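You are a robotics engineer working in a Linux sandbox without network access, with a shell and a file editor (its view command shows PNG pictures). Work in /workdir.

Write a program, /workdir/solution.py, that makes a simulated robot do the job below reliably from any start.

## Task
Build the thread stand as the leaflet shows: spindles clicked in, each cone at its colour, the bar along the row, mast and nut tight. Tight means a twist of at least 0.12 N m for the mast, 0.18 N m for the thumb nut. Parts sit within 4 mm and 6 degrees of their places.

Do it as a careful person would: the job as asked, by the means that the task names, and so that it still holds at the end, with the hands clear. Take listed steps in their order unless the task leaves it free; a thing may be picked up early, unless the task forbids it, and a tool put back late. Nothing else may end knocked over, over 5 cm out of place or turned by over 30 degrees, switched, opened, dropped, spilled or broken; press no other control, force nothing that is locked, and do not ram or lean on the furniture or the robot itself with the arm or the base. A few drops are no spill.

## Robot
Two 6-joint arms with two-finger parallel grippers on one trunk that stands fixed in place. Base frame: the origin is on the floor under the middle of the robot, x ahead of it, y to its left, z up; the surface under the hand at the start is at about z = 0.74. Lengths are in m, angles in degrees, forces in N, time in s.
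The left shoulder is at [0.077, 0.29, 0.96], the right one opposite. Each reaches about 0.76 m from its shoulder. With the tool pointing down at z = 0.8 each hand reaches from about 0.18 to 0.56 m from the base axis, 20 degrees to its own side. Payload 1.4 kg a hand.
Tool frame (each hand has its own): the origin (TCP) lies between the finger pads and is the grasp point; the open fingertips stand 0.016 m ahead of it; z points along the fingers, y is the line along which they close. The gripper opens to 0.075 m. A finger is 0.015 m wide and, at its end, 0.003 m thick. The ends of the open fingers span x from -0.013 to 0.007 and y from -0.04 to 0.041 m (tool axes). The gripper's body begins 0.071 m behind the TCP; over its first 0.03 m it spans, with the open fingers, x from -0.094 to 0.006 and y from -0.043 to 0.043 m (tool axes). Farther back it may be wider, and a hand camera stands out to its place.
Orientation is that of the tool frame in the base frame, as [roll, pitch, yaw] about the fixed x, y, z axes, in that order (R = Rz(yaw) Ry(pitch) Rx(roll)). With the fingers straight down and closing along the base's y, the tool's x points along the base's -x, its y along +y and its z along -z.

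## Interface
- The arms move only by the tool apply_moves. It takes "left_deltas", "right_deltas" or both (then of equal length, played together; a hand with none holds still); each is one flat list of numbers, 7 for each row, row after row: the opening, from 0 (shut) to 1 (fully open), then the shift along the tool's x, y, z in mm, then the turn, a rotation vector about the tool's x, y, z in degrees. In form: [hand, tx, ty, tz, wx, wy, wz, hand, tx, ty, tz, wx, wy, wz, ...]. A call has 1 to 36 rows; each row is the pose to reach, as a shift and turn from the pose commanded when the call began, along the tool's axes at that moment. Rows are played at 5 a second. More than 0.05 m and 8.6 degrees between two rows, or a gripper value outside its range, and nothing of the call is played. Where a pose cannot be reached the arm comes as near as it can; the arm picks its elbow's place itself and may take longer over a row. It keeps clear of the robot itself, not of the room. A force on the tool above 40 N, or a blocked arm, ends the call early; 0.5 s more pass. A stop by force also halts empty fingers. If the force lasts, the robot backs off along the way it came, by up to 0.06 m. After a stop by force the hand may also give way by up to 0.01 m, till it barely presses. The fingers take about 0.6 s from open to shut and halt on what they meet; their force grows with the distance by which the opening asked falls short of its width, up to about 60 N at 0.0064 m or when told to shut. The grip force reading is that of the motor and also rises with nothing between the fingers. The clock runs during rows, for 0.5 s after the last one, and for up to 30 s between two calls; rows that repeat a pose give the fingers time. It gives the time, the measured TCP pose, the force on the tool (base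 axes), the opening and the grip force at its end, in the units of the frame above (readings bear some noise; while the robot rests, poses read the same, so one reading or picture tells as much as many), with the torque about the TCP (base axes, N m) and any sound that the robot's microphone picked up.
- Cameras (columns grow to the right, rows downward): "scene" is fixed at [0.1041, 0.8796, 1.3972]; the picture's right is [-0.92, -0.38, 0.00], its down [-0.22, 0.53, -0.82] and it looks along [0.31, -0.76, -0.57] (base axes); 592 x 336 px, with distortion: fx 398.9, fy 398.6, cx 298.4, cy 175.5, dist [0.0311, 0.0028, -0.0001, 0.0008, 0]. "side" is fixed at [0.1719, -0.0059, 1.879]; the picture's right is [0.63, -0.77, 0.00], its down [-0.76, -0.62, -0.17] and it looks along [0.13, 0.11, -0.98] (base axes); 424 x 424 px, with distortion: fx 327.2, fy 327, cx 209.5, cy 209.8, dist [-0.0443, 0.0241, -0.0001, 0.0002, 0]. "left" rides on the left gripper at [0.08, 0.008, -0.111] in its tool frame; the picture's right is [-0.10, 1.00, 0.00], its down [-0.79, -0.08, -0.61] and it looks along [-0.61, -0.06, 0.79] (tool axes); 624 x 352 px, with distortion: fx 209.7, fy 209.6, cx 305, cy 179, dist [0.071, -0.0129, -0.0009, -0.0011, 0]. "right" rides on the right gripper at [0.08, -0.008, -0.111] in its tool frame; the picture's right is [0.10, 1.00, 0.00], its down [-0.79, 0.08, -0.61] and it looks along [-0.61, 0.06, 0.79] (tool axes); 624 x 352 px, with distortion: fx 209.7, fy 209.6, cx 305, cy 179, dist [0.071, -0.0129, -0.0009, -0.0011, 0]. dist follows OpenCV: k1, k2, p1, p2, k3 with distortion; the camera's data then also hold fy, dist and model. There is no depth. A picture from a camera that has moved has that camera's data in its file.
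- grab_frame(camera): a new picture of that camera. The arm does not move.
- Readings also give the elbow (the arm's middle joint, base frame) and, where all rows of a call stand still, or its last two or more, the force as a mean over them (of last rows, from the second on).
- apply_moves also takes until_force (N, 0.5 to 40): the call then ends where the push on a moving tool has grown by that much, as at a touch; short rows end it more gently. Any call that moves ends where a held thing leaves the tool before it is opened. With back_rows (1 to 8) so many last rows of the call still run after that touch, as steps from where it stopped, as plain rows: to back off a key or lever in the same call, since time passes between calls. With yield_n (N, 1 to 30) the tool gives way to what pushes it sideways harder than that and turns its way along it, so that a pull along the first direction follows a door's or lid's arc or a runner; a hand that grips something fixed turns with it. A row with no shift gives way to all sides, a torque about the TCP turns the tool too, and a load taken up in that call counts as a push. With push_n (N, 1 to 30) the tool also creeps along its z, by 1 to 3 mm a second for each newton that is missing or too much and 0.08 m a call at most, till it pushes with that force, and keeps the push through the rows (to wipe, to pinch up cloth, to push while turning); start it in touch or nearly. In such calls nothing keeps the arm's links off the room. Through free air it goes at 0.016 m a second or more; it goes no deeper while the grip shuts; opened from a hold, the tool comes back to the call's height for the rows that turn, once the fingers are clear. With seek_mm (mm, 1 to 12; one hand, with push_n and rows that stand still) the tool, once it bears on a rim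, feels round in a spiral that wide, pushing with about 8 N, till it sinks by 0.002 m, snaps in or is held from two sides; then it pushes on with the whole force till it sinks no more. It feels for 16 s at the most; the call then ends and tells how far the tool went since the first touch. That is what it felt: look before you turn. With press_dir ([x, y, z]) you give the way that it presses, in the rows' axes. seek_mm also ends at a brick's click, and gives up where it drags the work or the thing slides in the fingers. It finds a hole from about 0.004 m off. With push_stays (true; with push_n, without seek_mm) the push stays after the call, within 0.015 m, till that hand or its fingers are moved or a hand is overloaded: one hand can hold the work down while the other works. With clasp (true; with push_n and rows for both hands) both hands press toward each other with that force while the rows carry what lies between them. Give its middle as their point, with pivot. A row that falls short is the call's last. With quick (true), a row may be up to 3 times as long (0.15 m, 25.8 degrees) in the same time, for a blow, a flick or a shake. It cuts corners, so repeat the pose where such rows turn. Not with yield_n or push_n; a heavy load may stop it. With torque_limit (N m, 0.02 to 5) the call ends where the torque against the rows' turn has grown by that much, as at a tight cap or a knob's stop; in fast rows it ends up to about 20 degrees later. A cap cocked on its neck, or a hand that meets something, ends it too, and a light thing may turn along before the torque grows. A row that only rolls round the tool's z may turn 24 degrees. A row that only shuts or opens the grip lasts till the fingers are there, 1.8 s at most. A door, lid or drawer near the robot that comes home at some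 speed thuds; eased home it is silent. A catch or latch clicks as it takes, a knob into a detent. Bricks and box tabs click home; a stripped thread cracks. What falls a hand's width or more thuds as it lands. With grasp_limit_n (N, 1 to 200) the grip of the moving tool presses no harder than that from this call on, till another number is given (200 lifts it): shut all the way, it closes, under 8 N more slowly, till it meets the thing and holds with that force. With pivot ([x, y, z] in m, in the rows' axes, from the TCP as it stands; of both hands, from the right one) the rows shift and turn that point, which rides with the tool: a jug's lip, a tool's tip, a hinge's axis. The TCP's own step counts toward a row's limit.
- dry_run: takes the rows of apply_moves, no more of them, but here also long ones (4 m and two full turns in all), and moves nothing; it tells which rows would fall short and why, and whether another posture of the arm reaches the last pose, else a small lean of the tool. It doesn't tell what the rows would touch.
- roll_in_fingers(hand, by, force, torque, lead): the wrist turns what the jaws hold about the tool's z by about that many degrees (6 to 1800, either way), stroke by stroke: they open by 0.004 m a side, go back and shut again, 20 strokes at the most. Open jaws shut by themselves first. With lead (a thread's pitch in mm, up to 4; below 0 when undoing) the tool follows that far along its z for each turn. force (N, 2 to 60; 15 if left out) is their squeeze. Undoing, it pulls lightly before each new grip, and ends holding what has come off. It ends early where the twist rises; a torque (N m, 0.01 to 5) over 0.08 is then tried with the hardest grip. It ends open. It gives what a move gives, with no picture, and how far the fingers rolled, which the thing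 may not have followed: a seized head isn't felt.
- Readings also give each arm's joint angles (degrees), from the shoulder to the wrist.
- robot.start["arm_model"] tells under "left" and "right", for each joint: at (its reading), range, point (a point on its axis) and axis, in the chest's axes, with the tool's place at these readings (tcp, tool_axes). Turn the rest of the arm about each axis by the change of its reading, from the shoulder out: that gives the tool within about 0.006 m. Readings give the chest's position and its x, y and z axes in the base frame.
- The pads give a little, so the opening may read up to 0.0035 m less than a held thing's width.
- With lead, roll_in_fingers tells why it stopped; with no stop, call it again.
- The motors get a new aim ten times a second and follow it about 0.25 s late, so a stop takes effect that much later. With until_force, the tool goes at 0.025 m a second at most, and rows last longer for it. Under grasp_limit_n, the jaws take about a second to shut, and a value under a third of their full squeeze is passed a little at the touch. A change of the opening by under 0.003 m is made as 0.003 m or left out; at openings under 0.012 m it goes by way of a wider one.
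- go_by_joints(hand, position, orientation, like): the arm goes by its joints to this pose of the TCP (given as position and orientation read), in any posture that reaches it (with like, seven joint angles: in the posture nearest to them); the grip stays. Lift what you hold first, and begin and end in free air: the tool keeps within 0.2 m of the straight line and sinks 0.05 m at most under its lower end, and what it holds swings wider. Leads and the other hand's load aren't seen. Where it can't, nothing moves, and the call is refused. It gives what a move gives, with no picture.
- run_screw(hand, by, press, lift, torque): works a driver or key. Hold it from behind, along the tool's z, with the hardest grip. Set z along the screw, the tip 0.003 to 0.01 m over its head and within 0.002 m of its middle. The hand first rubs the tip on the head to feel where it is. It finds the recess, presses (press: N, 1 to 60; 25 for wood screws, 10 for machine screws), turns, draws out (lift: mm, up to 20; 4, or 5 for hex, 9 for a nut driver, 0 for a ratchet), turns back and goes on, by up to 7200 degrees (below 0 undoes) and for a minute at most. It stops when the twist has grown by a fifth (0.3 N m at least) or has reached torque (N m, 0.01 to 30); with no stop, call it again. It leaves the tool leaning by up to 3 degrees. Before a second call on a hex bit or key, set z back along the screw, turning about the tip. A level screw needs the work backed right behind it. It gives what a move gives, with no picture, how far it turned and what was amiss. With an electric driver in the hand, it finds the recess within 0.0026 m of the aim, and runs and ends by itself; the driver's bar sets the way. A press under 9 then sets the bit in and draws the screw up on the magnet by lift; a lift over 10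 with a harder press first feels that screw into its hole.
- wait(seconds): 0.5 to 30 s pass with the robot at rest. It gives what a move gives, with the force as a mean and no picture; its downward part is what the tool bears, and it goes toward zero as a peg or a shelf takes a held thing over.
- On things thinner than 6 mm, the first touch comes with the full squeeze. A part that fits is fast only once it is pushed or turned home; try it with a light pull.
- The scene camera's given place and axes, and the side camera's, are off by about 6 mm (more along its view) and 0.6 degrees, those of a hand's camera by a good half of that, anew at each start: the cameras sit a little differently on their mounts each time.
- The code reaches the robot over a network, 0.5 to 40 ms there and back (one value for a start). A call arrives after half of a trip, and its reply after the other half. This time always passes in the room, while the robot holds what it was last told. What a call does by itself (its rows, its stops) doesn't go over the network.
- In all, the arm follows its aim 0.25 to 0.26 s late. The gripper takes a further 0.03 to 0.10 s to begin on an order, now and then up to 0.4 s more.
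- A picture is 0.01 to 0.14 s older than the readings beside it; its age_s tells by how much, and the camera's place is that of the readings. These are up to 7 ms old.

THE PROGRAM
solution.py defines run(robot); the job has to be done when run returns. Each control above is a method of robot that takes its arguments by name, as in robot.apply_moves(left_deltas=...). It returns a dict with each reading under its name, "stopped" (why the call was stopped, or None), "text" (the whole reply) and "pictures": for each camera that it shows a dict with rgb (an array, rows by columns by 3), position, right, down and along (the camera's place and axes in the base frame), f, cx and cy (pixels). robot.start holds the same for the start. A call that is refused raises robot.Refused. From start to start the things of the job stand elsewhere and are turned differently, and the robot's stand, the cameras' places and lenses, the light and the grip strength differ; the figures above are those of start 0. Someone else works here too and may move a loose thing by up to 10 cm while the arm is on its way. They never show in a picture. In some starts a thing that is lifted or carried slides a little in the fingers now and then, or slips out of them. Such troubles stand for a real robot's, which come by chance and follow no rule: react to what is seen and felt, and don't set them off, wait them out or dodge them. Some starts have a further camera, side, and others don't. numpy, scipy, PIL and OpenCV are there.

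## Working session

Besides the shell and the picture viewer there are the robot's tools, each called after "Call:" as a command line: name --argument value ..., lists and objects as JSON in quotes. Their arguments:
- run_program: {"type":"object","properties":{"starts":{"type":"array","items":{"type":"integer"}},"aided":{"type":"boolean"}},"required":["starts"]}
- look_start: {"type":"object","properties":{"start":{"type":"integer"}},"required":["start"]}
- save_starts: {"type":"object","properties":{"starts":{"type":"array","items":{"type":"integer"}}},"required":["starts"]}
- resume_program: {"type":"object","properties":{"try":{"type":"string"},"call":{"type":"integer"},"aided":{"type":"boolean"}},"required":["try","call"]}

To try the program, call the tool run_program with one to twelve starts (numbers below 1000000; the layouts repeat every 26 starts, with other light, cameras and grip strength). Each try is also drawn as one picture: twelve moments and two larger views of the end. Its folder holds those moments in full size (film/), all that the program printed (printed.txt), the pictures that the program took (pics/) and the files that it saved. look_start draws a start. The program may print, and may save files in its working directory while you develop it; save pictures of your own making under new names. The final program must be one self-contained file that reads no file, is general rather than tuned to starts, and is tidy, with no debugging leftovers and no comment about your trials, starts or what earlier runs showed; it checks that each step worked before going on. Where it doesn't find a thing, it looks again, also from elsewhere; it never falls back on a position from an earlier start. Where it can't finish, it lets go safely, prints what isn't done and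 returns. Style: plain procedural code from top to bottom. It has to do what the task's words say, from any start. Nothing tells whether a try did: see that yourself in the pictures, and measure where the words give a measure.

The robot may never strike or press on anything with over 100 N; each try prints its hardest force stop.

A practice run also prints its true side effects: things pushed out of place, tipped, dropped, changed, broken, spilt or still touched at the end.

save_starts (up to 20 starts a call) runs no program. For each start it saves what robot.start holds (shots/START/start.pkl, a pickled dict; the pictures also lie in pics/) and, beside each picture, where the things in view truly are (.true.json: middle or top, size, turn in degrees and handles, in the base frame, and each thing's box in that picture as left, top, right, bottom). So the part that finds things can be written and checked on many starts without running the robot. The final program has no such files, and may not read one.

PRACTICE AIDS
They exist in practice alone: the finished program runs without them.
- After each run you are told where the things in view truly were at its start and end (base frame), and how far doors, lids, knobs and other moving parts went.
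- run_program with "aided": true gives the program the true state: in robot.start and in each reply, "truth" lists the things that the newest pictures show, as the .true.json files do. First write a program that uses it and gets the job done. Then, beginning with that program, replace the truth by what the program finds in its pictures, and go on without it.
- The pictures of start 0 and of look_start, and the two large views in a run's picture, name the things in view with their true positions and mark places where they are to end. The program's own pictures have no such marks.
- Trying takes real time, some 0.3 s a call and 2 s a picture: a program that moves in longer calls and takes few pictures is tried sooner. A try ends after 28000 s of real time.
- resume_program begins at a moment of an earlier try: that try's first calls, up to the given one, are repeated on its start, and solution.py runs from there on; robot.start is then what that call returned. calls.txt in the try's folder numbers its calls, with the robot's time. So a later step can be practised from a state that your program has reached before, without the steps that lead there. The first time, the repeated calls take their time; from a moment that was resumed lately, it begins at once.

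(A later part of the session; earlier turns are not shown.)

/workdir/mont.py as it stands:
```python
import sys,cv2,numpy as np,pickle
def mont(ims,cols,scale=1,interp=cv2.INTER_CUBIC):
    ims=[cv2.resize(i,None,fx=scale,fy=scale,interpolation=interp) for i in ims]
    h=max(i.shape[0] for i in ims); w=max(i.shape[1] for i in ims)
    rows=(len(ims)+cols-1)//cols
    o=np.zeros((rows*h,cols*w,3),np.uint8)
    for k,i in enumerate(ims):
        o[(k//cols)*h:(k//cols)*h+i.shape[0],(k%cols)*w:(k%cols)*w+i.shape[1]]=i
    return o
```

```bash
cd /workdir; ls; ls src; wc -l src/*; cat src/a_head.py; cat src/b_kin.py
```

```text
an1.py
an2.py
an3.py
basefit.py
brief.sh
cal.pkl
cal2.py
calfit.py
cam.py
carve.py
crop.py
e1.py
e10.py
e11.py
e12.py
e2.py
e3.py
e4.py
e5.py
e6.py
e7.py
e8.py
e9.py
fing.pkl
fing.py
hull0.npy
hull1.npy
kin.py
lay.py
lib0.py
lib1.py
meas.py
mk.py
models.pkl
mont.py
pics
plan.py
play.py
plot.py
runs
shots
show.py
solution.py
src
start0
stiff.py
v
a_head.py
b_kin.py
x_dev.py
   14 src/a_head.py
  138 src/b_kin.py
  169 src/x_dev.py
  321 total
"""Assembles the thread stand: mast, spindles, dishes, adapters, cones, guide bar and thumb nut."""
from types import SimpleNamespace

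import cv2
import numpy as np
from scipy.optimize import least_squares
from scipy.spatial.transform import Rotation

MM = 0.001
DEG = np.pi / 180
TABLE = 0.74
UP = np.array([0.0, 0.0, 1.0])

world = SimpleNamespace()


# ---------------------------------------------------------------- kinematics

JOINTS = [0, 1, 3, 4, 5, 6]
FLEX = np.array([0, 0.11, 0.11, 0.55, 0.8, 0]) * DEG
LINK_MASS = [1.2, 1.0, 0.4, 0.4, 0.7]


def unit(v):
    return v / (np.linalg.norm(v, axis=-1, keepdims=True) + 1e-12)


def apply(R, v):
    return np.einsum('...ij,...j->...i', R, v)


def turn(vector):
    return Rotation.from_rotvec(vector).as_matrix()


def turn_between(R, target):
    return Rotation.from_matrix(target @ np.swapaxes(R, -1, -2)).as_rotvec()


def facing(yaw, pitch):
    """Tool axes with the jaws level, heading along yaw, the fingers raised from straight down by pitch."""
    yaw, pitch = np.broadcast_arrays(yaw, pitch)
    cy, sy, cp, sp = np.cos(yaw), np.sin(yaw), np.cos(pitch), np.sin(pitch)
    return np.stack([np.stack([-cy * cp, -sy * cp, -sp], -1), np.stack([-sy, cy, 0 * cy], -1),
                     np.stack([cy * sp, sy * sp, -cp], -1)], -1)


def chain(arm, q):
    """Tool place and axes, and each joint's axis and point, for one or many sets of joint angles."""
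    q = np.asarray(q)
    R = np.broadcast_to(np.eye(3), q.shape[:-1] + (3, 3))
    t = np.zeros(q.shape[:-1] + (3,))
    sine, versine = np.sin(q - arm.at)[..., None, None], 1 - np.cos(q - arm.at)[..., None, None]
    axes, points = [], []
    for j in range(6):
        axes.append(R @ arm.axis[j])
        points.append(R @ arm.point[j] + t)
        R = R @ (np.eye(3) + sine[..., j, :, :] * arm.skew[j] + versine[..., j, :, :] * arm.skew2[j])
        t = points[j] - R @ arm.point[j]
    return R @ arm.tcp + t, R @ arm.tool, np.stack(axes, -2), np.stack(points, -2)


def jacobian(place, axes, points):
    return np.swapaxes(np.concatenate([np.cross(axes, place[..., None, :] - points), axes], -1), -1, -2)


def sag(arm, q):
    """How far the joints bend beyond their readings under the arm's own weight."""
    p, R, axes, points = chain(arm, q)
    middles = [(points[..., 1, :] + points[..., 2, :]) / 2, (points[..., 2, :] + points[..., 3, :]) / 2,
               points[..., 4, :], points[..., 5, :], p + R @ [-0.04, 0, -0.1]]
    torque = np.zeros(np.shape(q))
    for k, (middle, mass) in enumerate(zip(middles, LINK_MASS)):
        lever = np.cross(middle[..., None, :] - points, -9.81 * mass * UP)
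        torque[..., :k + 2] += (axes * lever).sum(-1)[..., :k + 2]
    return FLEX * torque


def tool_pose(arm, q=None):
    """Where the tool truly is at these joint readings, by the calibrated model."""
    q = arm.q if q is None else q
    p, R, _, _ = chain(arm, q + arm.zero + sag(arm, q))
    return p + arm.shift, R


def solve(arm, place, R, seed=None):
    """Joint readings that truly put the tool at one or many poses, and which of them are within reach."""
    shape = np.broadcast_shapes(np.shape(place)[:-1], np.shape(R)[:-2])
    place = np.broadcast_to(place - arm.shift, shape + (3,)).reshape(-1, 3)
    R = np.broadcast_to(R, shape + (3, 3)).reshape(-1, 3, 3)
    if seed is None:
        wrist = place - 0.15 * R[:, :, 2] - arm.point[0]
        seed = np.tile(np.array([0, 30, 85, 45, 90, 0]) * DEG, (len(place), 1))
        seed[:, 0] = np.arctan2(wrist[:, 1], wrist[:, 0]) * np.sign(arm.axis[0, 2])
    else:
        seed = np.broadcast_to(seed + arm.zero, shape + (6,)).reshape(-1, 6)
    q = seed.copy()
    weight = np.array([1, 1, 1, 0.2, 0.2, 0.2])
    miss = np.ones(len(q))
    busy = np.arange(len(q))
    for _ in range(22):
        p, axes_now, axes, points = chain(arm, q[busy])
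        error = np.concatenate([place[busy] - p, turn_between(axes_now, R[busy])], -1) * weight
        miss[busy] = np.linalg.norm(error, axis=1)
        going = miss[busy] > 2e-5
        if not going.any():
            break
        J = (jacobian(p, axes, points) * weight[:, None])[going]
        Jt = np.swapaxes(J, 1, 2)
        step = np.linalg.solve(Jt @ J + 5e-5 * np.eye(6), Jt @ error[going][..., None])[..., 0]
        busy = busy[going]
        q[busy] += step * np.minimum(1, 0.5 / np.abs(step).max(1, keepdims=True))
        q[busy] = np.clip(q[busy], arm.low - 0.1, arm.high + 0.1)
    q = q - arm.zero
    q = q - sag(arm, q - sag(arm, q))
    ok = (miss < 2e-4) & (q > arm.low).all(1) & (q < arm.high).all(1)
    return q.reshape(shape + (6,)), ok.reshape(shape)


def make_arm(name):
    start = world.robot.start
    model = start['arm_model'][name]
    chest = np.array(start['chest position'])
    axis = unit(np.array(model['axis'], float)[JOINTS])
    skew = np.array([np.cross(np.eye(3), a) for a in axis])
    limits = np.array(model['range'])[JOINTS] * DEG
    left, _, right = np.linalg.svd(np.array(model['tool_axes']).T)
    arm = SimpleNamespace(
        name=name, at=np.array(model['at'])[JOINTS] * DEG, axis=axis, skew=skew, skew2=skew @ skew,
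        point=np.array(model['point'])[JOINTS] + chest, tcp=np.array(model['tcp']) + chest, tool=left @ right,
        low=limits[:, 0] + 5 * DEG, high=limits[:, 1] - 5 * DEG, zero=np.zeros(6), shift=np.zeros(3),
        opening=0.075, load=None)
    arm.high[2] = min(arm.high[2], 170 * DEG)
    take_readings(arm, start)
    arm.aim = arm.q.copy()
    return arm


def take_readings(arm, reply):
    """Keeps the arm's readings; the joint angles are sharpened with the finer reading of the pose."""
    read = np.array(reply[arm.name + '_joint angles'])[JOINTS] * DEG
    R_read = Rotation.from_euler('xyz', reply[arm.name + '_orientation'], degrees=True).as_matrix()
    p, R, axes, points = chain(arm, read)
    J = jacobian(p, axes, points)
    weight = np.array([10, 10, 10, 1, 1, 1.0])
    error = np.r_[reply[arm.name + '_position'] - p, turn_between(R, R_read)]
    arm.q = read + np.linalg.lstsq(np.vstack([J * weight[:, None], np.eye(6)]),
                                   np.r_[error * weight, np.zeros(6)], rcond=None)[0]
    arm.wrench = np.r_[reply[arm.name + '_wrist_force'], reply[arm.name + '_moment']]
    arm.torque = J.T @ arm.wrench
    arm.width = reply[arm.name + '_width']
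    arm.squeeze = reply[arm.name + '_finger_force']
```

```bash
cd /workdir; cat src/x_dev.py; cat mk.py; cat show.py; cat crop.py; cat lay.py
```

```text
import pickle,time
np.set_printoptions(precision=2,suppress=True,linewidth=170)
LOG=[]
BAND=np.array([0.35,1.3,-0.9,1.5,1.0,0.9])*DEG
def keep(tag,**d):
    LOG.append((tag,d))
def flush():
    pickle.dump(LOG,open('log.pkl','wb'))
def rd(r):
    for a in world.arms: take_readings(a,r)
    world.reply=r
    return r
def goj(arm,q):
    p,R,_,_=chain(arm,q)
    r=world.robot.go_by_joints(hand=arm.name,position=p.tolist(),orientation=Rotation.from_matrix(R).as_euler('xyz',degrees=True).tolist())
    arm.aim=q.copy();return rd(r)
def play(arm,path,**kw):
    out=[];last=arm.aim
    for q in path:
        p,R,_,_=chain(arm,np.array([last,q]))
        n=int(max(1,np.ceil(np.linalg.norm(p[1]-p[0])/0.048),np.ceil(np.linalg.norm(turn_between(R[0],R[1]))/(8.4*DEG))))
        out+=[last+(q-last)*(i+1)/n for i in range(n)];last=q
    while out:
        part,out=np.array(out[:36]),out[36:]
        p0,R0,_,_=chain(arm,arm.aim);p,R,_,_=chain(arm,part)
        rows=np.c_[np.full(len(part),arm.opening/0.075),(p-p0)@R0*1000,Rotation.from_matrix(R0.T@R).as_rotvec(degrees=True)]
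        r=rd(world.robot.apply_moves(**{arm.name+'_deltas':rows.ravel().tolist()},**kw));arm.aim=part[-1]
        if r['stopped'] or 'reach' in r['text']: print('!!',r['stopped'],note(r));goj(arm,arm.q);break
        if 'heard' in r['text']: print('HEARD',note(r))
    return r
def note(r): return ' | '.join(l for l in r['text'].split('\n') if not l.startswith(('left_','right_','chest','clock')) and 'joints allow' not in l)
def dither(arm,q,n=12,a0=2.2,a1=0.8):
    J=jacobian(*[chain(arm,q)[i] for i in(0,2,3)]);amax=4.1*DEG/np.linalg.norm(J[3:]@BAND)
    return [q+BAND*min(a,amax)*(-1)**i for i,a in enumerate(np.linspace(a0,a1,n))]+[q]
def ramp(a,b,step=5):
    n=int(np.ceil(np.abs(b-a).sum()/(step*DEG)))+1
    return [a+(b-a)*(i+1)/n for i in range(n)]
def ik(arm,p,R):
    q,ok=solve(arm,np.array(p,float),R)
    assert ok,('unreachable',arm.name,p)
    return q
def go(arm,p,R,fine=True,**kw):
    q=ik(arm,p,R)
    play(arm,ramp(arm.aim,q)+(dither(arm,q) if fine else []),**kw)
    if fine:
        off=np.zeros(6)
        for k in range(3):
            if np.linalg.norm(tool_pose(arm)[0]-p)<0.8*MM:break
            off+=(q-arm.q)*0.8
            play(arm,dither(arm,q+off,10))
    say(arm,p,R)
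def say(arm,p=None,R=None,tag=''):
    P,RR=tool_pose(arm)
    print(tag,arm.name,'t',world.reply['clock'],(P-(0 if p is None else p))*1000,'' if R is None else turn_between(R,RR)/DEG,'W',arm.wrench,'w',arm.width,arm.squeeze,note(world.reply))
def grip(arm,w,n=4,**kw):
    arm.opening=w;return play(arm,[arm.aim]*n,**kw)
def snap(name,tag=''):
    f=world.robot.grab_frame(camera=name)
    keep(tag,cam=name,pic=f['pictures'][name],truth=f.get('truth'),q={a.name:a.q.copy() for a in world.arms},w={a.name:a.width for a in world.arms},clock=world.reply['clock'])
    return f
def radial(arm,p): return np.arctan2(p[1]-arm.point[0,1],p[0]-arm.point[0,0])
def setup(robot,s):
    if 'arm_model' not in robot.start: robot.start.update(ST[s])
    world.robot=robot;world.arms=L,R=make_arm('left'),make_arm('right');world.reply=robot.start
    keep('start',start=robot.start)
    for a in world.arms:
        x=np.array(CAL[s,a.name]);a.zero=x[:6];a.shift=x[13:]
    return L,R
def aimcam(arm,target,cam,tag=''):
    "put this arm's camera at cam looking at target"
    d=np.array(target)-cam;yaw=np.arctan2(d[1],d[0]);pitch=np.arctan2(np.hypot(d[0],d[1]),-d[2])-22*DEG
    R=facing(yaw,pitch);p=np.array(cam)-R@[0.08,0,-0.111]
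    go(arm,p,R,fine=False);play(arm,dither(arm,arm.aim))
def line(arm,p,R,step=0.004,amp=1.6,**kw):
    p0,R0=tool_pose(arm,arm.aim);w=turn_between(R0,R)
    n=int(max(2,np.ceil(np.linalg.norm(p-p0)/step),np.ceil(np.linalg.norm(w)/(2.5*DEG))))
    t=np.arange(1,n+1)/n
    q,ok=solve(arm,p0+(p-p0)*t[:,None],turn(w*t[:,None])@R0,arm.aim);assert ok.all(),ok
    return play(arm,list(q+BAND*amp*(-1.)**np.arange(n)[:,None])+dither(arm,q[-1],6,1.8,0.8),**kw)
KP=np.array([80,80,80,18,18,18.])
def lean(arm,q,F,M=(0,0,0)):
    pp,_,ax,pt=chain(arm,q);return q+jacobian(pp,ax,pt).T@np.r_[F,M]/KP

def arc(arm,c,y0,y1,pit,dz=0,step=4,amp=1.6,F=0,**kw):
    n=int(np.ceil(abs(y1-y0)/(step*DEG)));t=np.arange(1,n+1)/n
    q,ok=solve(arm,c+UP*dz*t[:,None],facing(y0+(y1-y0)*t,pit));assert ok.all(),ok
    q=np.array([lean(arm,x,-F*UP) for x in q])
    return play(arm,list(q+BAND*amp*(-1.)**np.arange(n)[:,None])+dither(arm,q[-1],6,1.8,0.8),**kw)
def tr(f,name='base'):
    return [(t['centre'],t['yaw'],t['tilt']) for t in (f.get('truth') or []) if name in t['name']]
def gq(arm,q):
    play(arm,ramp(arm.aim,q,9)+dither(arm,q,8))
def begin(robot,s,wl=0.075,wr=0.075):
    if 'left_position' not in robot.start: robot.start=dict(robot.wait(seconds=0.5))
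    L,R=setup(robot,s);L.opening=wl;R.opening=wr
    goj(R,R.q);goj(L,L.q);return L,R
def onbase(u,z=0):
    return np.array([0.4207,0.034,TABLE+z])+u*np.array([np.cos(-95*DEG),np.sin(-95*DEG),0])+0.0052*np.array([np.cos(-5*DEG),np.sin(-5*DEG),0])
def push(arm,q,F,n=6,amp=1.5):
    t=lean(arm,q,-F*UP);return play(arm,ramp(arm.aim,t,3)+dither(arm,t,n,amp,0.8))
def spiral(arm,p,R,rad,F,n=34,per=8,amp=1.3):
    k=np.arange(n);r=rad*np.minimum(1,(k+3)/n*1.15);a=k*2*np.pi/per
    q,ok=solve(arm,p+np.c_[r*np.cos(a),r*np.sin(a),0*r],R,arm.aim)
    q=np.array([lean(arm,x,-F*UP) for x in q])
    q0=lean(arm,ik(arm,p,R),-F*UP)
    return play(arm,list(q+BAND*amp*(-1.)**k[:,None])+[q0,q0])
BREAK=np.array([0.7,1.65,0.95,1.3,1.15,1.0])*DEG
BIAS=np.array([0,-0.3,0,0,0,0])*DEG
G=np.array([0,0,0.008])
def nudge(arm,change):
    goal=arm.q+change;extra=np.zeros(6)
    for k in range(4):
        left=goal-arm.q;act=(change!=0)&(np.abs(left)>0.12*DEG)
        if not act.any():break
        q0=arm.q.copy();rest=q0+BIAS+np.where(act,left,0)
        play(arm,[rest+np.where(act,np.sign(left)*(BREAK*0.9+extra),0)]*4+[rest])
        extra+=np.where(np.abs(arm.q-q0)<0.4*np.abs(left),0.2*DEG,0)
def jac(arm,P):
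    _,_,ax,pt=chain(arm,arm.q+arm.zero);return jacobian(P-arm.shift,ax,pt)[:3]
def peck(arm,off,target,zrim,depth=0.005,tag='',most=19):
    "off: feature in tool frame; target xy; zrim contact height"
    pat=[np.zeros(2)]+[0.0017*np.array([np.cos(a),np.sin(a)]) for a in np.arange(6)*60*DEG]+[0.0032*np.array([np.cos(a),np.sin(a)]) for a in np.arange(12)*30*DEG]
    for k,o in enumerate(pat[:most]):
        p,R=tool_pose(arm);P=p+R@off;J=jac(arm,P)
        d=np.linalg.solve(J[:,[3,4,1]],np.r_[target[:2]+o,zrim]-P)
        nudge(arm,np.array([0,0,0,d[0],d[1],0]))
        p,R=tool_pose(arm);P=p+R@off
        t=arm.q+BIAS;t[1]+=(zrim-depth-P[2])/J[2,1]+BREAK[1];t0=arm.q+BIAS;t0[1]+=BREAK[1]*0.8
        play(arm,[t0+(t-t0)*i/5 for i in range(6)]+[t]*3)
        p,R=tool_pose(arm);P=p+R@off
        print(tag,'peck',k,(P-np.r_[target[:2],zrim])*1000,arm.wrench[:3],note(world.reply))
        if k<3: snap(arm.name,tag+' peck')
        if P[2]<zrim-depth*0.6:return True
        nudge(arm,np.array([0,(zrim+0.002-P[2])/J[2,1],0,0,0,0]))
def tcp(P,pit,Rt):
    "P: point on the part's axis at the height of the lowest fingertip corner"
    g=Rt@G;return np.r_[P[:2]-g[:2],P[2]+0.0162*np.cos(pit)+0.0057*np.sin(pit)]
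def pick(arm,P,yaw,pit,tip,w,tag,**kw):
    Rt=facing(yaw,pit);p=tcp(P+tip*UP,pit,Rt);arm.opening=w
    gq(arm,ik(arm,p+0.1*UP,Rt));go(arm,p+0.04*UP,Rt);snap(arm.name,tag+' pre');line(arm,p+0.004*UP,Rt);go(arm,p,Rt);snap(arm.name,tag+' at')
    grip(arm,0,8,**kw);say(arm,p,Rt,'shut');snap(arm.name,tag+' shut')
    p,Rt=tool_pose(arm);off=Rt.T@(P-p)
    line(arm,p+0.05*UP,Rt,step=0.006);snap(arm.name,tag+' up');return off
def glide(arm,path,learn=True,hold=2,**kw):
    if not hasattr(arm,'lag'): arm.lag=np.array([BIAS-BREAK*0.8,BIAS+BREAK*0.8])
    path=np.atleast_2d(path);q0=arm.q.copy();d=np.diff(np.vstack([q0,path]),axis=0)
    live=np.abs(d).sum(0)>0.05*DEG
    up=d>0;mid=arm.lag.mean(0)
    lead=np.where(live,np.where(up,arm.lag[1],arm.lag[0]),mid)
    cmd=path+lead
    r=play(arm,[q0+lead[0]]+list(cmd)+[cmd[-1]]*hold+[path[-1]+mid],**kw)
    if learn and not r['stopped']:
        seen=cmd[-1]-arm.q
        for j in np.flatnonzero(live): arm.lag[int(up[-1,j]),j]+=0.3*(seen[j]-arm.lag[int(up[-1,j]),j])
    keep('glide',name=arm.name,q0=q0,goal=path[-1],cmd=cmd[-1],q=arm.q.copy(),up=up[-1],live=live,n=len(path),hold=hold,clock=r['clock'],last=d[-1])
    return r
def slide(arm,p,R,step=0.005,**kw):
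    p0,R0=tool_pose(arm);w=turn_between(R0,R)
    n=int(max(1,np.ceil(np.linalg.norm(p-p0)/step),np.ceil(np.linalg.norm(w)/(step*600*DEG))))
    t=np.arange(1,n+1)/n
    q,ok=solve(arm,p0+(p-p0)*t[:,None],turn(w*t[:,None])@R0,arm.q);assert ok.all(),ok
    return glide(arm,q,**kw)
def err(arm,p,R):
    P,RR=tool_pose(arm);return np.r_[(P-p)*1000,np.linalg.norm(turn_between(R,RR))/DEG]
def servo(arm,p,R,tol=0.001,step=0.005):
    for k in range(7):
        slide(arm,p,R,step=step)
        if np.linalg.norm(tool_pose(arm)[0]-p)<tol:break
import sys,pickle
MM=pickle.load(open('/workdir/models.pkl','rb'))
src=''.join(open(f'/workdir/src/{f}.py').read() for f in('a_head','b_kin','x_dev'))
src+='CAL='+repr({k:[round(float(x),6) for x in v['x']] for k,v in MM.items()})+'\n'
ST={}
for k in(1,5,17):
    d=pickle.load(open(f'/workdir/shots/{k}/start.pkl','rb'));ST[k]={n:d[n] for n in('arm_model','chest position')}
src+='ST='+repr(ST)+'\n'
src+=open(sys.argv[1]).read()
src+='''
def run(robot):
    try: main(robot)
    finally: flush()
'''
open('/workdir/solution.py','w').write(src)
import sys,pickle,cv2,glob,numpy as np
from mont import mont
run=sorted(glob.glob(f'runs/{sys.argv[1]}*'))[0]
L=[(t,d) for t,d in pickle.load(open(run+'/log.pkl','rb')) if 'pic' in d]
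sel=eval(sys.argv[2]) if len(sys.argv)>2 else range(len(L))
ims=[]
for i in sel:
    t,d=L[i];im=d['pic']['rgb'][...,::-1].copy()
    if d['cam'] in('left','right'): im=im[::-1,::-1].copy()
    cv2.putText(im,f"{i} {d['cam']} {t}",(5,20),0,0.6,(0,0,255),2);ims.append(im)
cv2.imwrite('v/a.png',mont(ims,int(sys.argv[3]) if len(sys.argv)>3 else 3,float(sys.argv[4]) if len(sys.argv)>4 else 1));print(len(L))
import sys,pickle,cv2,glob,numpy as np
from mont import mont
run=sorted(glob.glob(f'runs/{sys.argv[1]}*'))[0]
L=[(t,d) for t,d in pickle.load(open(run+'/log.pkl','rb')) if 'pic' in d]
x,y,w,h=eval(sys.argv[3]);ims=[]
for i in eval(sys.argv[2]):
    t,d=L[i];im=d['pic']['rgb'][...,::-1].copy()
    if d['cam'] in('left','right'): im=im[::-1,::-1].copy()
    im=cv2.resize(im[y:y+h,x:x+w],None,fx=float(sys.argv[5]),fy=float(sys.argv[5]),interpolation=cv2.INTER_CUBIC)
    cv2.putText(im,f"{i} {t}",(5,20),0,0.6,(0,0,255),2);ims.append(im)
cv2.imwrite('v/a.png',mont(ims,int(sys.argv[4])))
import json,glob,pickle,numpy as np,os
from mont import *
def truth(s):
    out={}
    for f in glob.glob(f'shots/{s}/pics/*.true.json'):
        for t in json.load(open(f))['things']:
            out[(t['name'],tuple(t['centre']))]=t
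    return list(out.values())
if __name__=='__main__':
    from collections import defaultdict
    D=defaultdict(list)
    for s in sorted(int(x) for x in os.listdir('shots')):
        T=truth(s)
        d=pickle.load(open(f'shots/{s}/start.pkl','rb'))
        b=[t for t in T if t['name']=='thread stand base'][0]
        print(s,list(d['pictures']),b['centre'],b['yaw'],d['chest position'],len(T))
        for t in T: D[t['name']].append(t['centre']+[t['yaw']]+t['size'])
    for k,v in D.items():
        v=np.array(v); print(k,len(v),v.min(0),v.max(0))
```

```bash
cd /workdir; cat cam.py; cat basefit.py; cat cal2.py; cat fing.py; cat mont.py
```

```text
import numpy as np,cv2,pickle
from scipy.spatial.transform import Rotation as Rot
from scipy.optimize import least_squares
from scipy import ndimage
from mont import mont
def mkcam(p):
    R=np.array([p['right'],p['down'],p['along']]).T
    U,_,V=np.linalg.svd(R)
    return dict(R=U@V,t=np.array(p['position'],float),f=np.array([p['f'],p.get('fy',p['f'])]),c=np.array([p['cx'],p['cy']]),d=np.array(p.get('dist',np.zeros(5))),rgb=p['rgb'])
def proj(c,P):
    Q=(np.asarray(P)-c['t'])@c['R'];z=np.maximum(Q[...,2],1e-3)
    x=Q[...,0]/z;y=Q[...,1]/z;r2=np.minimum(x*x+y*y,3.5);d=c['d'];k=1+d[0]*r2+d[1]*r2*r2
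    return np.stack([x*k+2*d[2]*x*y+d[3]*(r2+2*x*x),y*k+d[2]*(r2+2*y*y)+2*d[3]*x*y],-1)*c['f']+c['c']
def rays(c,uv):
    a=(np.asarray(uv,float)-c['c'])/c['f'];x,y=a[...,0].copy(),a[...,1].copy();d=c['d']
    for _ in range(12):
        r2=x*x+y*y;k=1+d[0]*r2+d[1]*r2*r2
        x,y=(a[...,0]-2*d[2]*x*y-d[3]*(r2+2*x*x))/k,(a[...,1]-d[2]*(r2+2*y*y)-2*d[3]*x*y)/k
    return np.stack([x,y,np.ones_like(x)],-1)@c['R'].T
def onz(c,uv,z):
    d=rays(c,uv);return c['t']+d*((z-c['t'][2])/d[...,2])[...,None]
def moved(c,x):
    return dict(c,R=Rot.from_rotvec(x[3:6]).as_matrix()@c['R'],t=c['t']+x[:3])
def rectify(c,o,ex,ey,w,h,s):
    U,V=np.meshgrid(np.arange(-w/2,w/2,s),np.arange(-h/2,h/2,s))
    uv=proj(c,np.array(o)+U[...,None]*np.array(ex)+V[...,None]*np.array(ey)).astype('f4')
    return cv2.remap(c['rgb'][...,::-1].copy(),uv[...,0],uv[...,1],cv2.INTER_CUBIC)
def edge_search(img,uv,nrm,w,reach):
    s=np.arange(-reach-1,reach+1.01,0.5)
    tan=nrm[:,::-1]*[1,-1]
    v=0
    for o in(-0.7,0,0.7):
        P=(uv[:,None]+nrm[:,None]*s[None,:,None]+o*tan[:,None]).astype('f4')
        v=v+cv2.remap(img,P[...,0],P[...,1],cv2.INTER_CUBIC,borderMode=cv2.BORDER_REPLICATE)/3
    v=np.einsum('nsc,nc->ns',v,w)
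    g=v[:,:-4]+v[:,1:-3]-v[:,3:-1]-v[:,4:]
    g/=3
    s=s[2:-2]
    k=np.clip(np.argmax(g*(1-0.4*(s/reach)**2),1),1,len(s)-2);i=np.arange(len(k))
    a,b,c=g[i,k-1],g[i,k],g[i,k+1]
    den=a-2*b+c
    off=s[k]+0.5*np.clip(0.5*(a-c)/np.where(den<-1e-6,den,-1e-6),-1,1)
    return off,b
def seg(a,b,n,w):
    a,b=np.array(a,float),np.array(b,float);t=(np.arange(n)+0.5)/n
    P=a+(b-a)*t[:,None];d=(b-a)/np.linalg.norm(b-a)
    return P,np.tile([d[1],-d[0],0],(n,1)),np.tile(d,(n,1)),np.tile(w,(n,1))
def rect(cx,cy,hx,hy,z,nx,ny,w):
    C=[(cx-hx,cy-hy,z),(cx+hx,cy-hy,z),(cx+hx,cy+hy,z),(cx-hx,cy+hy,z)]
    return cat([seg(C[i],C[(i+1)%4],[nx,ny][i%2],w) for i in range(4)])
def circ(cx,cy,z,r,n,w):
    a=np.arange(n)*2*np.pi/n;N=np.c_[np.cos(a),np.sin(a),0*a]
    return np.array([cx,cy,z])+r*N,N,np.c_[-np.sin(a),np.cos(a),0*a],np.tile(w,(n,1))
def cat(L): return tuple(np.concatenate(x) for x in zip(*L))
def normals(c,P,N,T):
    uv=proj(c,P);t=proj(c,P+1e-4*T)-uv;t/=np.linalg.norm(t,axis=1)[:,None]+1e-12
    n=t[:,::-1]*[1,-1];n*=np.sign(((proj(c,P+1e-4*N)-uv)*n).sum(1))[:,None]
    return uv,n
def draw(c,P,s=3,im=None,col=(0,0,255)):
    if im is None: im=cv2.resize(c['rgb'][...,::-1],None,fx=s,fy=s,interpolation=cv2.INTER_CUBIC)
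    for u in proj(c,P):
        if np.abs(u).max()<3000: cv2.circle(im,(int(round((u[0]+.5)*s-.5)),int(round((u[1]+.5)*s-.5))),1,col,-1)
    return im
from cam import *
G0=np.array([0.1793,0.0495,0.0,0.0286,0.0038,-0.0395,0.018,0.007,0.005])
LW=[[0.2,0.2,-1],[0.5,-0.2,-0.8],[-1,0,0],[0,-1,0]]
def model(G):
    L=[rect(0,0,G[0],G[1],0.013,40,12,[1,0,-0.3])]
    for x,w in zip([-0.14,-0.056,0.056,0.14],LW): L.append(rect(x,G[5],G[6],G[7],0.013,6,3,w))
    for x in[-0.14,-0.056,0,0.056,0.14]: L.append(circ(x,G[8],G[3],G[4],10,[-0.4,-0.4,-0.2]))
    return cat(L)
def tobase(c,b):
    Rb=Rot.from_euler('z',b['yaw'],degrees=True).as_matrix();o=np.array(b['centre'][:2]+[0.74])
    return dict(c,R=Rb.T@c['R'],t=Rb.T@(c['t']-o))
def fingermask(rgb):
    m=(rgb.max(2)<90).astype('u1');m[-1]=1
    n,l=cv2.connectedComponents(m);m=(l==l[-1,300]).astype('u1')
    ys,xs=np.nonzero(m[:-1]);
    return cv2.dilate(m,np.ones((7,7),'u1'))
def measure(c,M,reach,img,mask):
    P,N,T,W=M;uv,n=normals(c,P,N,T)
    ok=(uv>3).all(1)&(uv<np.array(img.shape[1::-1])-4).all(1)&((P-c['t'])@c['R'][:,2]>0.03)
    ii=np.clip(uv,0,np.array(img.shape[1::-1])-1).astype(int);ok&=mask[ii[:,1],ii[:,0]]==0
    off,st=edge_search(img,np.clip(uv,-100,1000),n,W,reach)
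    ok&=st>6
    return uv+n*off[:,None],n,ok
def fit(c):
    img=c['rgb'].astype('f4');mask=fingermask(c['rgb']);M=model(G0)
    # coarse: shift search
    best=None
    sm=cv2.GaussianBlur(img,(0,0),1.5)
    P,N,T,W=M
    for yaw in np.radians([-3,0,3]):
        c1=dict(c,R=Rot.from_rotvec([0,0,yaw]).as_matrix()@c['R'],t=Rot.from_rotvec([0,0,yaw]).apply(c['t']))
        uv,n=normals(c1,P,N,T)
        D=np.mgrid[-30:31:2,-30:31:2].reshape(2,-1).T
        def S(o):
            Q=(uv[None]+D[:,None]+o*n[None]).astype('f4');return (cv2.remap(sm,Q[...,0],Q[...,1],cv2.INTER_LINEAR,borderMode=cv2.BORDER_REPLICATE)*W).sum(-1)
        sc=np.clip(S(-2)-S(2),-30,30).sum(1);k=sc.argmax()
        if best is None or sc[k]>best[0]: best=(sc[k],c1,uv+D[k])
    _,c,uv=best
    ok=(uv>0).all(1)&(uv<[624,352]).all(1)
    x=least_squares(lambda x:np.r_[(proj(moved(c,x),P[ok])-uv[ok]).ravel(),x[:3]*1000,x[3:]*100],np.zeros(6)).x;c=moved(c,x)
    for reach in(7,5,3,2,2):
        q,n,ok=measure(c,M,reach,img,mask)
        f=lambda x:((proj(moved(c,x),P[ok])-q[ok])*n[ok]).sum(1)
        r=least_squares(f,np.zeros(6),loss='cauchy',f_scale=reach*0.2,x_scale=0.01);c=moved(c,r.x)
    return c,q,n,ok,r.fun
if __name__=='__main__':
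    OUT=[]
    for s in(1,5,17):
        L=pickle.load(open(f'runs/009_start{s}/log.pkl','rb'))
        b=[t for t in L[0][1]['truth'] if 'base' in t['name']][0]
        for t,r in L[1:]:
            if t not in('left','right'):continue
            c0=tobase(mkcam(r['pictures'][t]),b)
            c,q,n,ok,res=fit(c0)
            OUT.append(dict(s=s,h=t,c0=c0,c=c,q=q,n=n,ok=ok,good=(np.abs(res)<0.6).sum(),b=b,qj=r['q'],qc=r['qc'],r={k:v for k,v in r.items() if k!='pictures'}))
    print(np.sort([o["good"] for o in OUT])[::10])
    pickle.dump(OUT,open('cal.pkl','wb'))
    Os=[o for o in OUT if o['good']>150][::3]
    def F(x):
        P=model(x[:len(G0)])[0]
        return np.concatenate([((proj(moved(o['c'],x[len(G0)+6*i:][:6]),P[o['ok']])-o['q'][o['ok']])*o['n'][o['ok']]).sum(1) for i,o in enumerate(Os)])
    r=least_squares(F,np.r_[G0,np.zeros(6*len(Os))],loss='cauchy',f_scale=0.3,x_scale=0.01,max_nfev=12)
    print(len(Os),np.round(r.x[:len(G0)]*1000,2),np.median(np.abs(r.fun)))
from basefit import *
from kin import *
def gtorque(A,q):
    p,R,J,P=A.fk(q)
    pts=[(P[1]+P[2])/2,(P[2]+P[3])/2,P[4],P[5],p+R@[-0.04,0,-0.1]];m=[1.2,1.0,0.4,0.4,0.7];upto=[2,3,4,5,6]
    t=np.zeros(6)
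    for x,mm,u in zip(pts,m,upto):
        for j in range(u): t[j]+=J[3:,j]@np.cross(x-P[j],[0,0,-9.81*mm])
    return t
K=np.radians([0,0.11,0.11,0.55,0.8,0])
def truepose(M,q): 
    p,R,_,_=M['A'].fk(q+M['x'][:6]+K*gtorque(M['A'],q));return p+M['x'][13:],R
def truecam(M,r,h):
    p,R=truepose(M,r['q']);x=M['x']
    return dict(mkcam(r['pictures'][h]),R=R@M['Rm']@Rot.from_rotvec(x[9:12]).as_matrix(),t=p+R@(M['tm']+x[6:9]))
if __name__=='__main__':
  O=pickle.load(open('cal.pkl','rb'));MM={}
  for s in(1,5,17):
    st=pickle.load(open(f'runs/009_start{s}/log.pkl','rb'))[0][1]
    for h in('left','right'):
        A=Arm(st['arm_model'][h],np.array(st['chest position']))
        Os=[o for o in O if o['s']==s and o['h']==h and o['good']>125]
        b=Os[0]['b'];Rb=Rot.from_euler('z',b['yaw'],degrees=True).as_matrix();ob=np.array(b['centre'][:2]+[0.74])
        for o in Os:
            o['Rt']=Rb@o['c']['R'];o['tt']=Rb@o['c']['t']+ob;o['R0']=Rb@o['c0']['R'];o['t0']=Rb@o['c0']['t']+ob;o['tau']=gtorque(A,o['qj'])
            p,R,_,_=A.fk(o['qj']);o['Rm']=R.T@o['R0'];o['tm']=R.T@(o['t0']-p)
        Rm=Rot.from_matrix([o['Rm'] for o in Os]).mean().as_matrix();tm=np.mean([o['tm'] for o in Os],0)
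        def F(x):
            out=[]
            for o in Os:
                p,R,_,_=A.fk(o['qj']+x[:6]+K*o['tau'])
                Rc=R@Rm@Rot.from_rotvec(x[9:12]).as_matrix();tc=p+x[13:16]+R@(tm+x[6:9])
                dR=Rot.from_matrix(Rc@o['Rt'].T)
                out.append(np.r_[(dR.apply(ob-o['tt'])+tc-ob)*1000,(dR.as_rotvec()-[0,0,x[12]])*57.3*4])
            return np.r_[np.concatenate(out),x[:6]*20,x[6:9]*200,x[9:12]*100,x[12]*200,x[13:]*50]
        r=least_squares(F,np.zeros(16),x_scale=0.01,loss='soft_l1');x=r.x
        print(s,h,np.round(r.fun[:-16].reshape(-1,6).std(0)/[1,1,1,4,4,4],2),np.round(np.degrees(x[:6]),2),np.round(x[6:9]*1000,1),np.round(np.degrees(x[9:13]),2),np.round(x[13:]*1000,1))
        MM[s,h]=dict(A=A,x=x,Rm=Rm,tm=tm)
  pickle.dump(MM,open('models.pkl','wb'))
from cal2 import *
import os
MM=pickle.load(open('models.pkl','rb'))
V0=np.array([[-0.045,0.0,-0.02],[-0.009,0,0.017],[0.003,0,0.017],[0.003,0.003,0.017],[0.003,0.010,-0.005],[0.003,0.028,-0.035]])
NS=[12,4,2,8,10]
def fmodel(V,w):
    P=[];T=[];S=[];K=[]
    for sg in(1,-1):
        W=(V+[0,w/2,0])*[1,sg,1]
        for i,n in enumerate(NS):
            t=(np.arange(n)+0.5)/n;P.append(W[i]+(W[i+1]-W[i])*t[:,None]);T.append(np.tile(W[i+1]-W[i],(n,1)));S+=[sg]*n;K+=[i]*n
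    return np.concatenate(P),np.concatenate(T),np.array(S),np.array(K)
def camof(h,x,pic):
    M=MM[1,h];return dict(mkcam(pic),R=M['Rm']@Rot.from_rotvec(x[3:]).as_matrix(),t=np.array([0.08,0.008 if h=='left' else -0.008,-0.111])+x[:3])
def meas(c,V,w,reach):
    P,T,S,K=fmodel(V,w);uv=proj(c,P);t=proj(c,P+1e-3*T)-uv;t/=np.linalg.norm(t,axis=1)[:,None]
    n=t[:,::-1]*[1,-1]*S[:,None]
    img=np.sqrt(c['rgb'].astype('f4')*255)
    off,st=edge_search(c['rgb'].astype('f4'),uv,n,np.tile([-.33,-.33,-.33],(len(n),1)),reach)
    return uv+n*off[:,None],n,(st>12)&((K>1)|(w>0.04))
if __name__=='__main__':
    D=[];keys=[]
    for s in sorted(int(x) for x in os.listdir('shots')):
        d=pickle.load(open(f'shots/{s}/start.pkl','rb'))
        for h in('left','right'):
            keys.append((s,h));D.append((len(keys)-1,h,d['pictures'][h],0.075))
            if s in(1,5,17):
                L=pickle.load(open(f'runs/009_start{s}/log.pkl','rb'))
                D+=[(len(keys)-1,h,r['pictures'][h],r[h+'_width']) for t,r in L if t==h+'_f' and r[h+'_width']>0.005]
    X=np.zeros((len(keys),6));V=V0.copy()
    for it,reach in enumerate((12,9,6,4,3,2,2)):
        Ms=[meas(camof(h,X[k],p),V,w,reach) for k,h,p,w in D]
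        base=[camof(h,np.zeros(6),p) for k,h,p,w in D]
        def res(i,x,V):
            k,h,p,w=D[i];q,n,ok=Ms[i];c=base[i];c=dict(c,R=c['R']@rodr(x[3:]/(np.linalg.norm(x[3:])+1e-12),np.linalg.norm(x[3:])),t=c['t']+x[:3])
            return ((proj(c,fmodel(V,w)[0])-q)*n).sum(1)[ok]
        for inner in range(3):
            n=18+X.size;H=np.zeros((n,n));g=np.zeros(n);allr=[]
            for i,(k,h,p,w) in enumerate(D):
                z=np.r_[V.ravel(),X[k]];f=lambda z:res(i,z[18:],z[:18].reshape(6,3));r=f(z)
                J=np.array([(f(z+1e-5*e)-r)/1e-5 for e in np.eye(24)]).T;wt=1/(1+(r/(0.2*reach))**2)/0.3**2
                ix=np.r_[:18,18+6*k:24+6*k];H[np.ix_(ix,ix)]+=J.T@(J*wt[:,None]);g[ix]+=J.T@(r*wt);allr.append(r)
            sg=np.r_[np.full(18,0.003 if it>1 else 0.0003),np.tile([0.0035]*3+[0.006]*3,len(keys))];z=np.r_[(V-V0).ravel(),X.ravel()]
            sg[[2,17]]=1e-5
            d=-np.linalg.solve(H+np.diag(1/sg**2),g+z/sg**2);V=V+d[:18].reshape(6,3);X=X+d[18:].reshape(-1,6)
        print(reach,np.median(np.abs(np.concatenate(allr))))
    print(np.round(V*1000,1));print(X.mean(0).round(4),X.std(0).round(4))
    for k,(s,h) in enumerate(keys):
        if s in(1,5,17): print(s,h,np.round(X[k,:3]*1000,1),np.round(np.degrees(X[k,3:]),2),np.round((MM[s,h]['x'][6:9])*1000,1),np.round(np.degrees(MM[s,h]['x'][9:12]),2))
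    ims=[]
    for i in(0,1,2,3,5,7):
        k,h,p,w=D[i];c=camof(h,X[k],p);ims.append(draw(c,fmodel(V,w)[0],4)[520:1000,850:1600])
    cv2.imwrite('v/a.png',mont(ims,3,0.8))
    pickle.dump((V,X,keys),open('fing.pkl','wb'))
import sys,cv2,numpy as np,pickle
def mont(ims,cols,scale=1,interp=cv2.INTER_CUBIC):
    ims=[cv2.resize(i,None,fx=scale,fy=scale,interpolation=interp) for i in ims]
    h=max(i.shape[0] for i in ims); w=max(i.shape[1] for i in ims)
    rows=(len(ims)+cols-1)//cols
    o=np.zeros((rows*h,cols*w,3),np.uint8)
    for k,i in enumerate(ims):
        o[(k//cols)*h:(k//cols)*h+i.shape[0],(k%cols)*w:(k%cols)*w+i.shape[1]]=i
    return o
```

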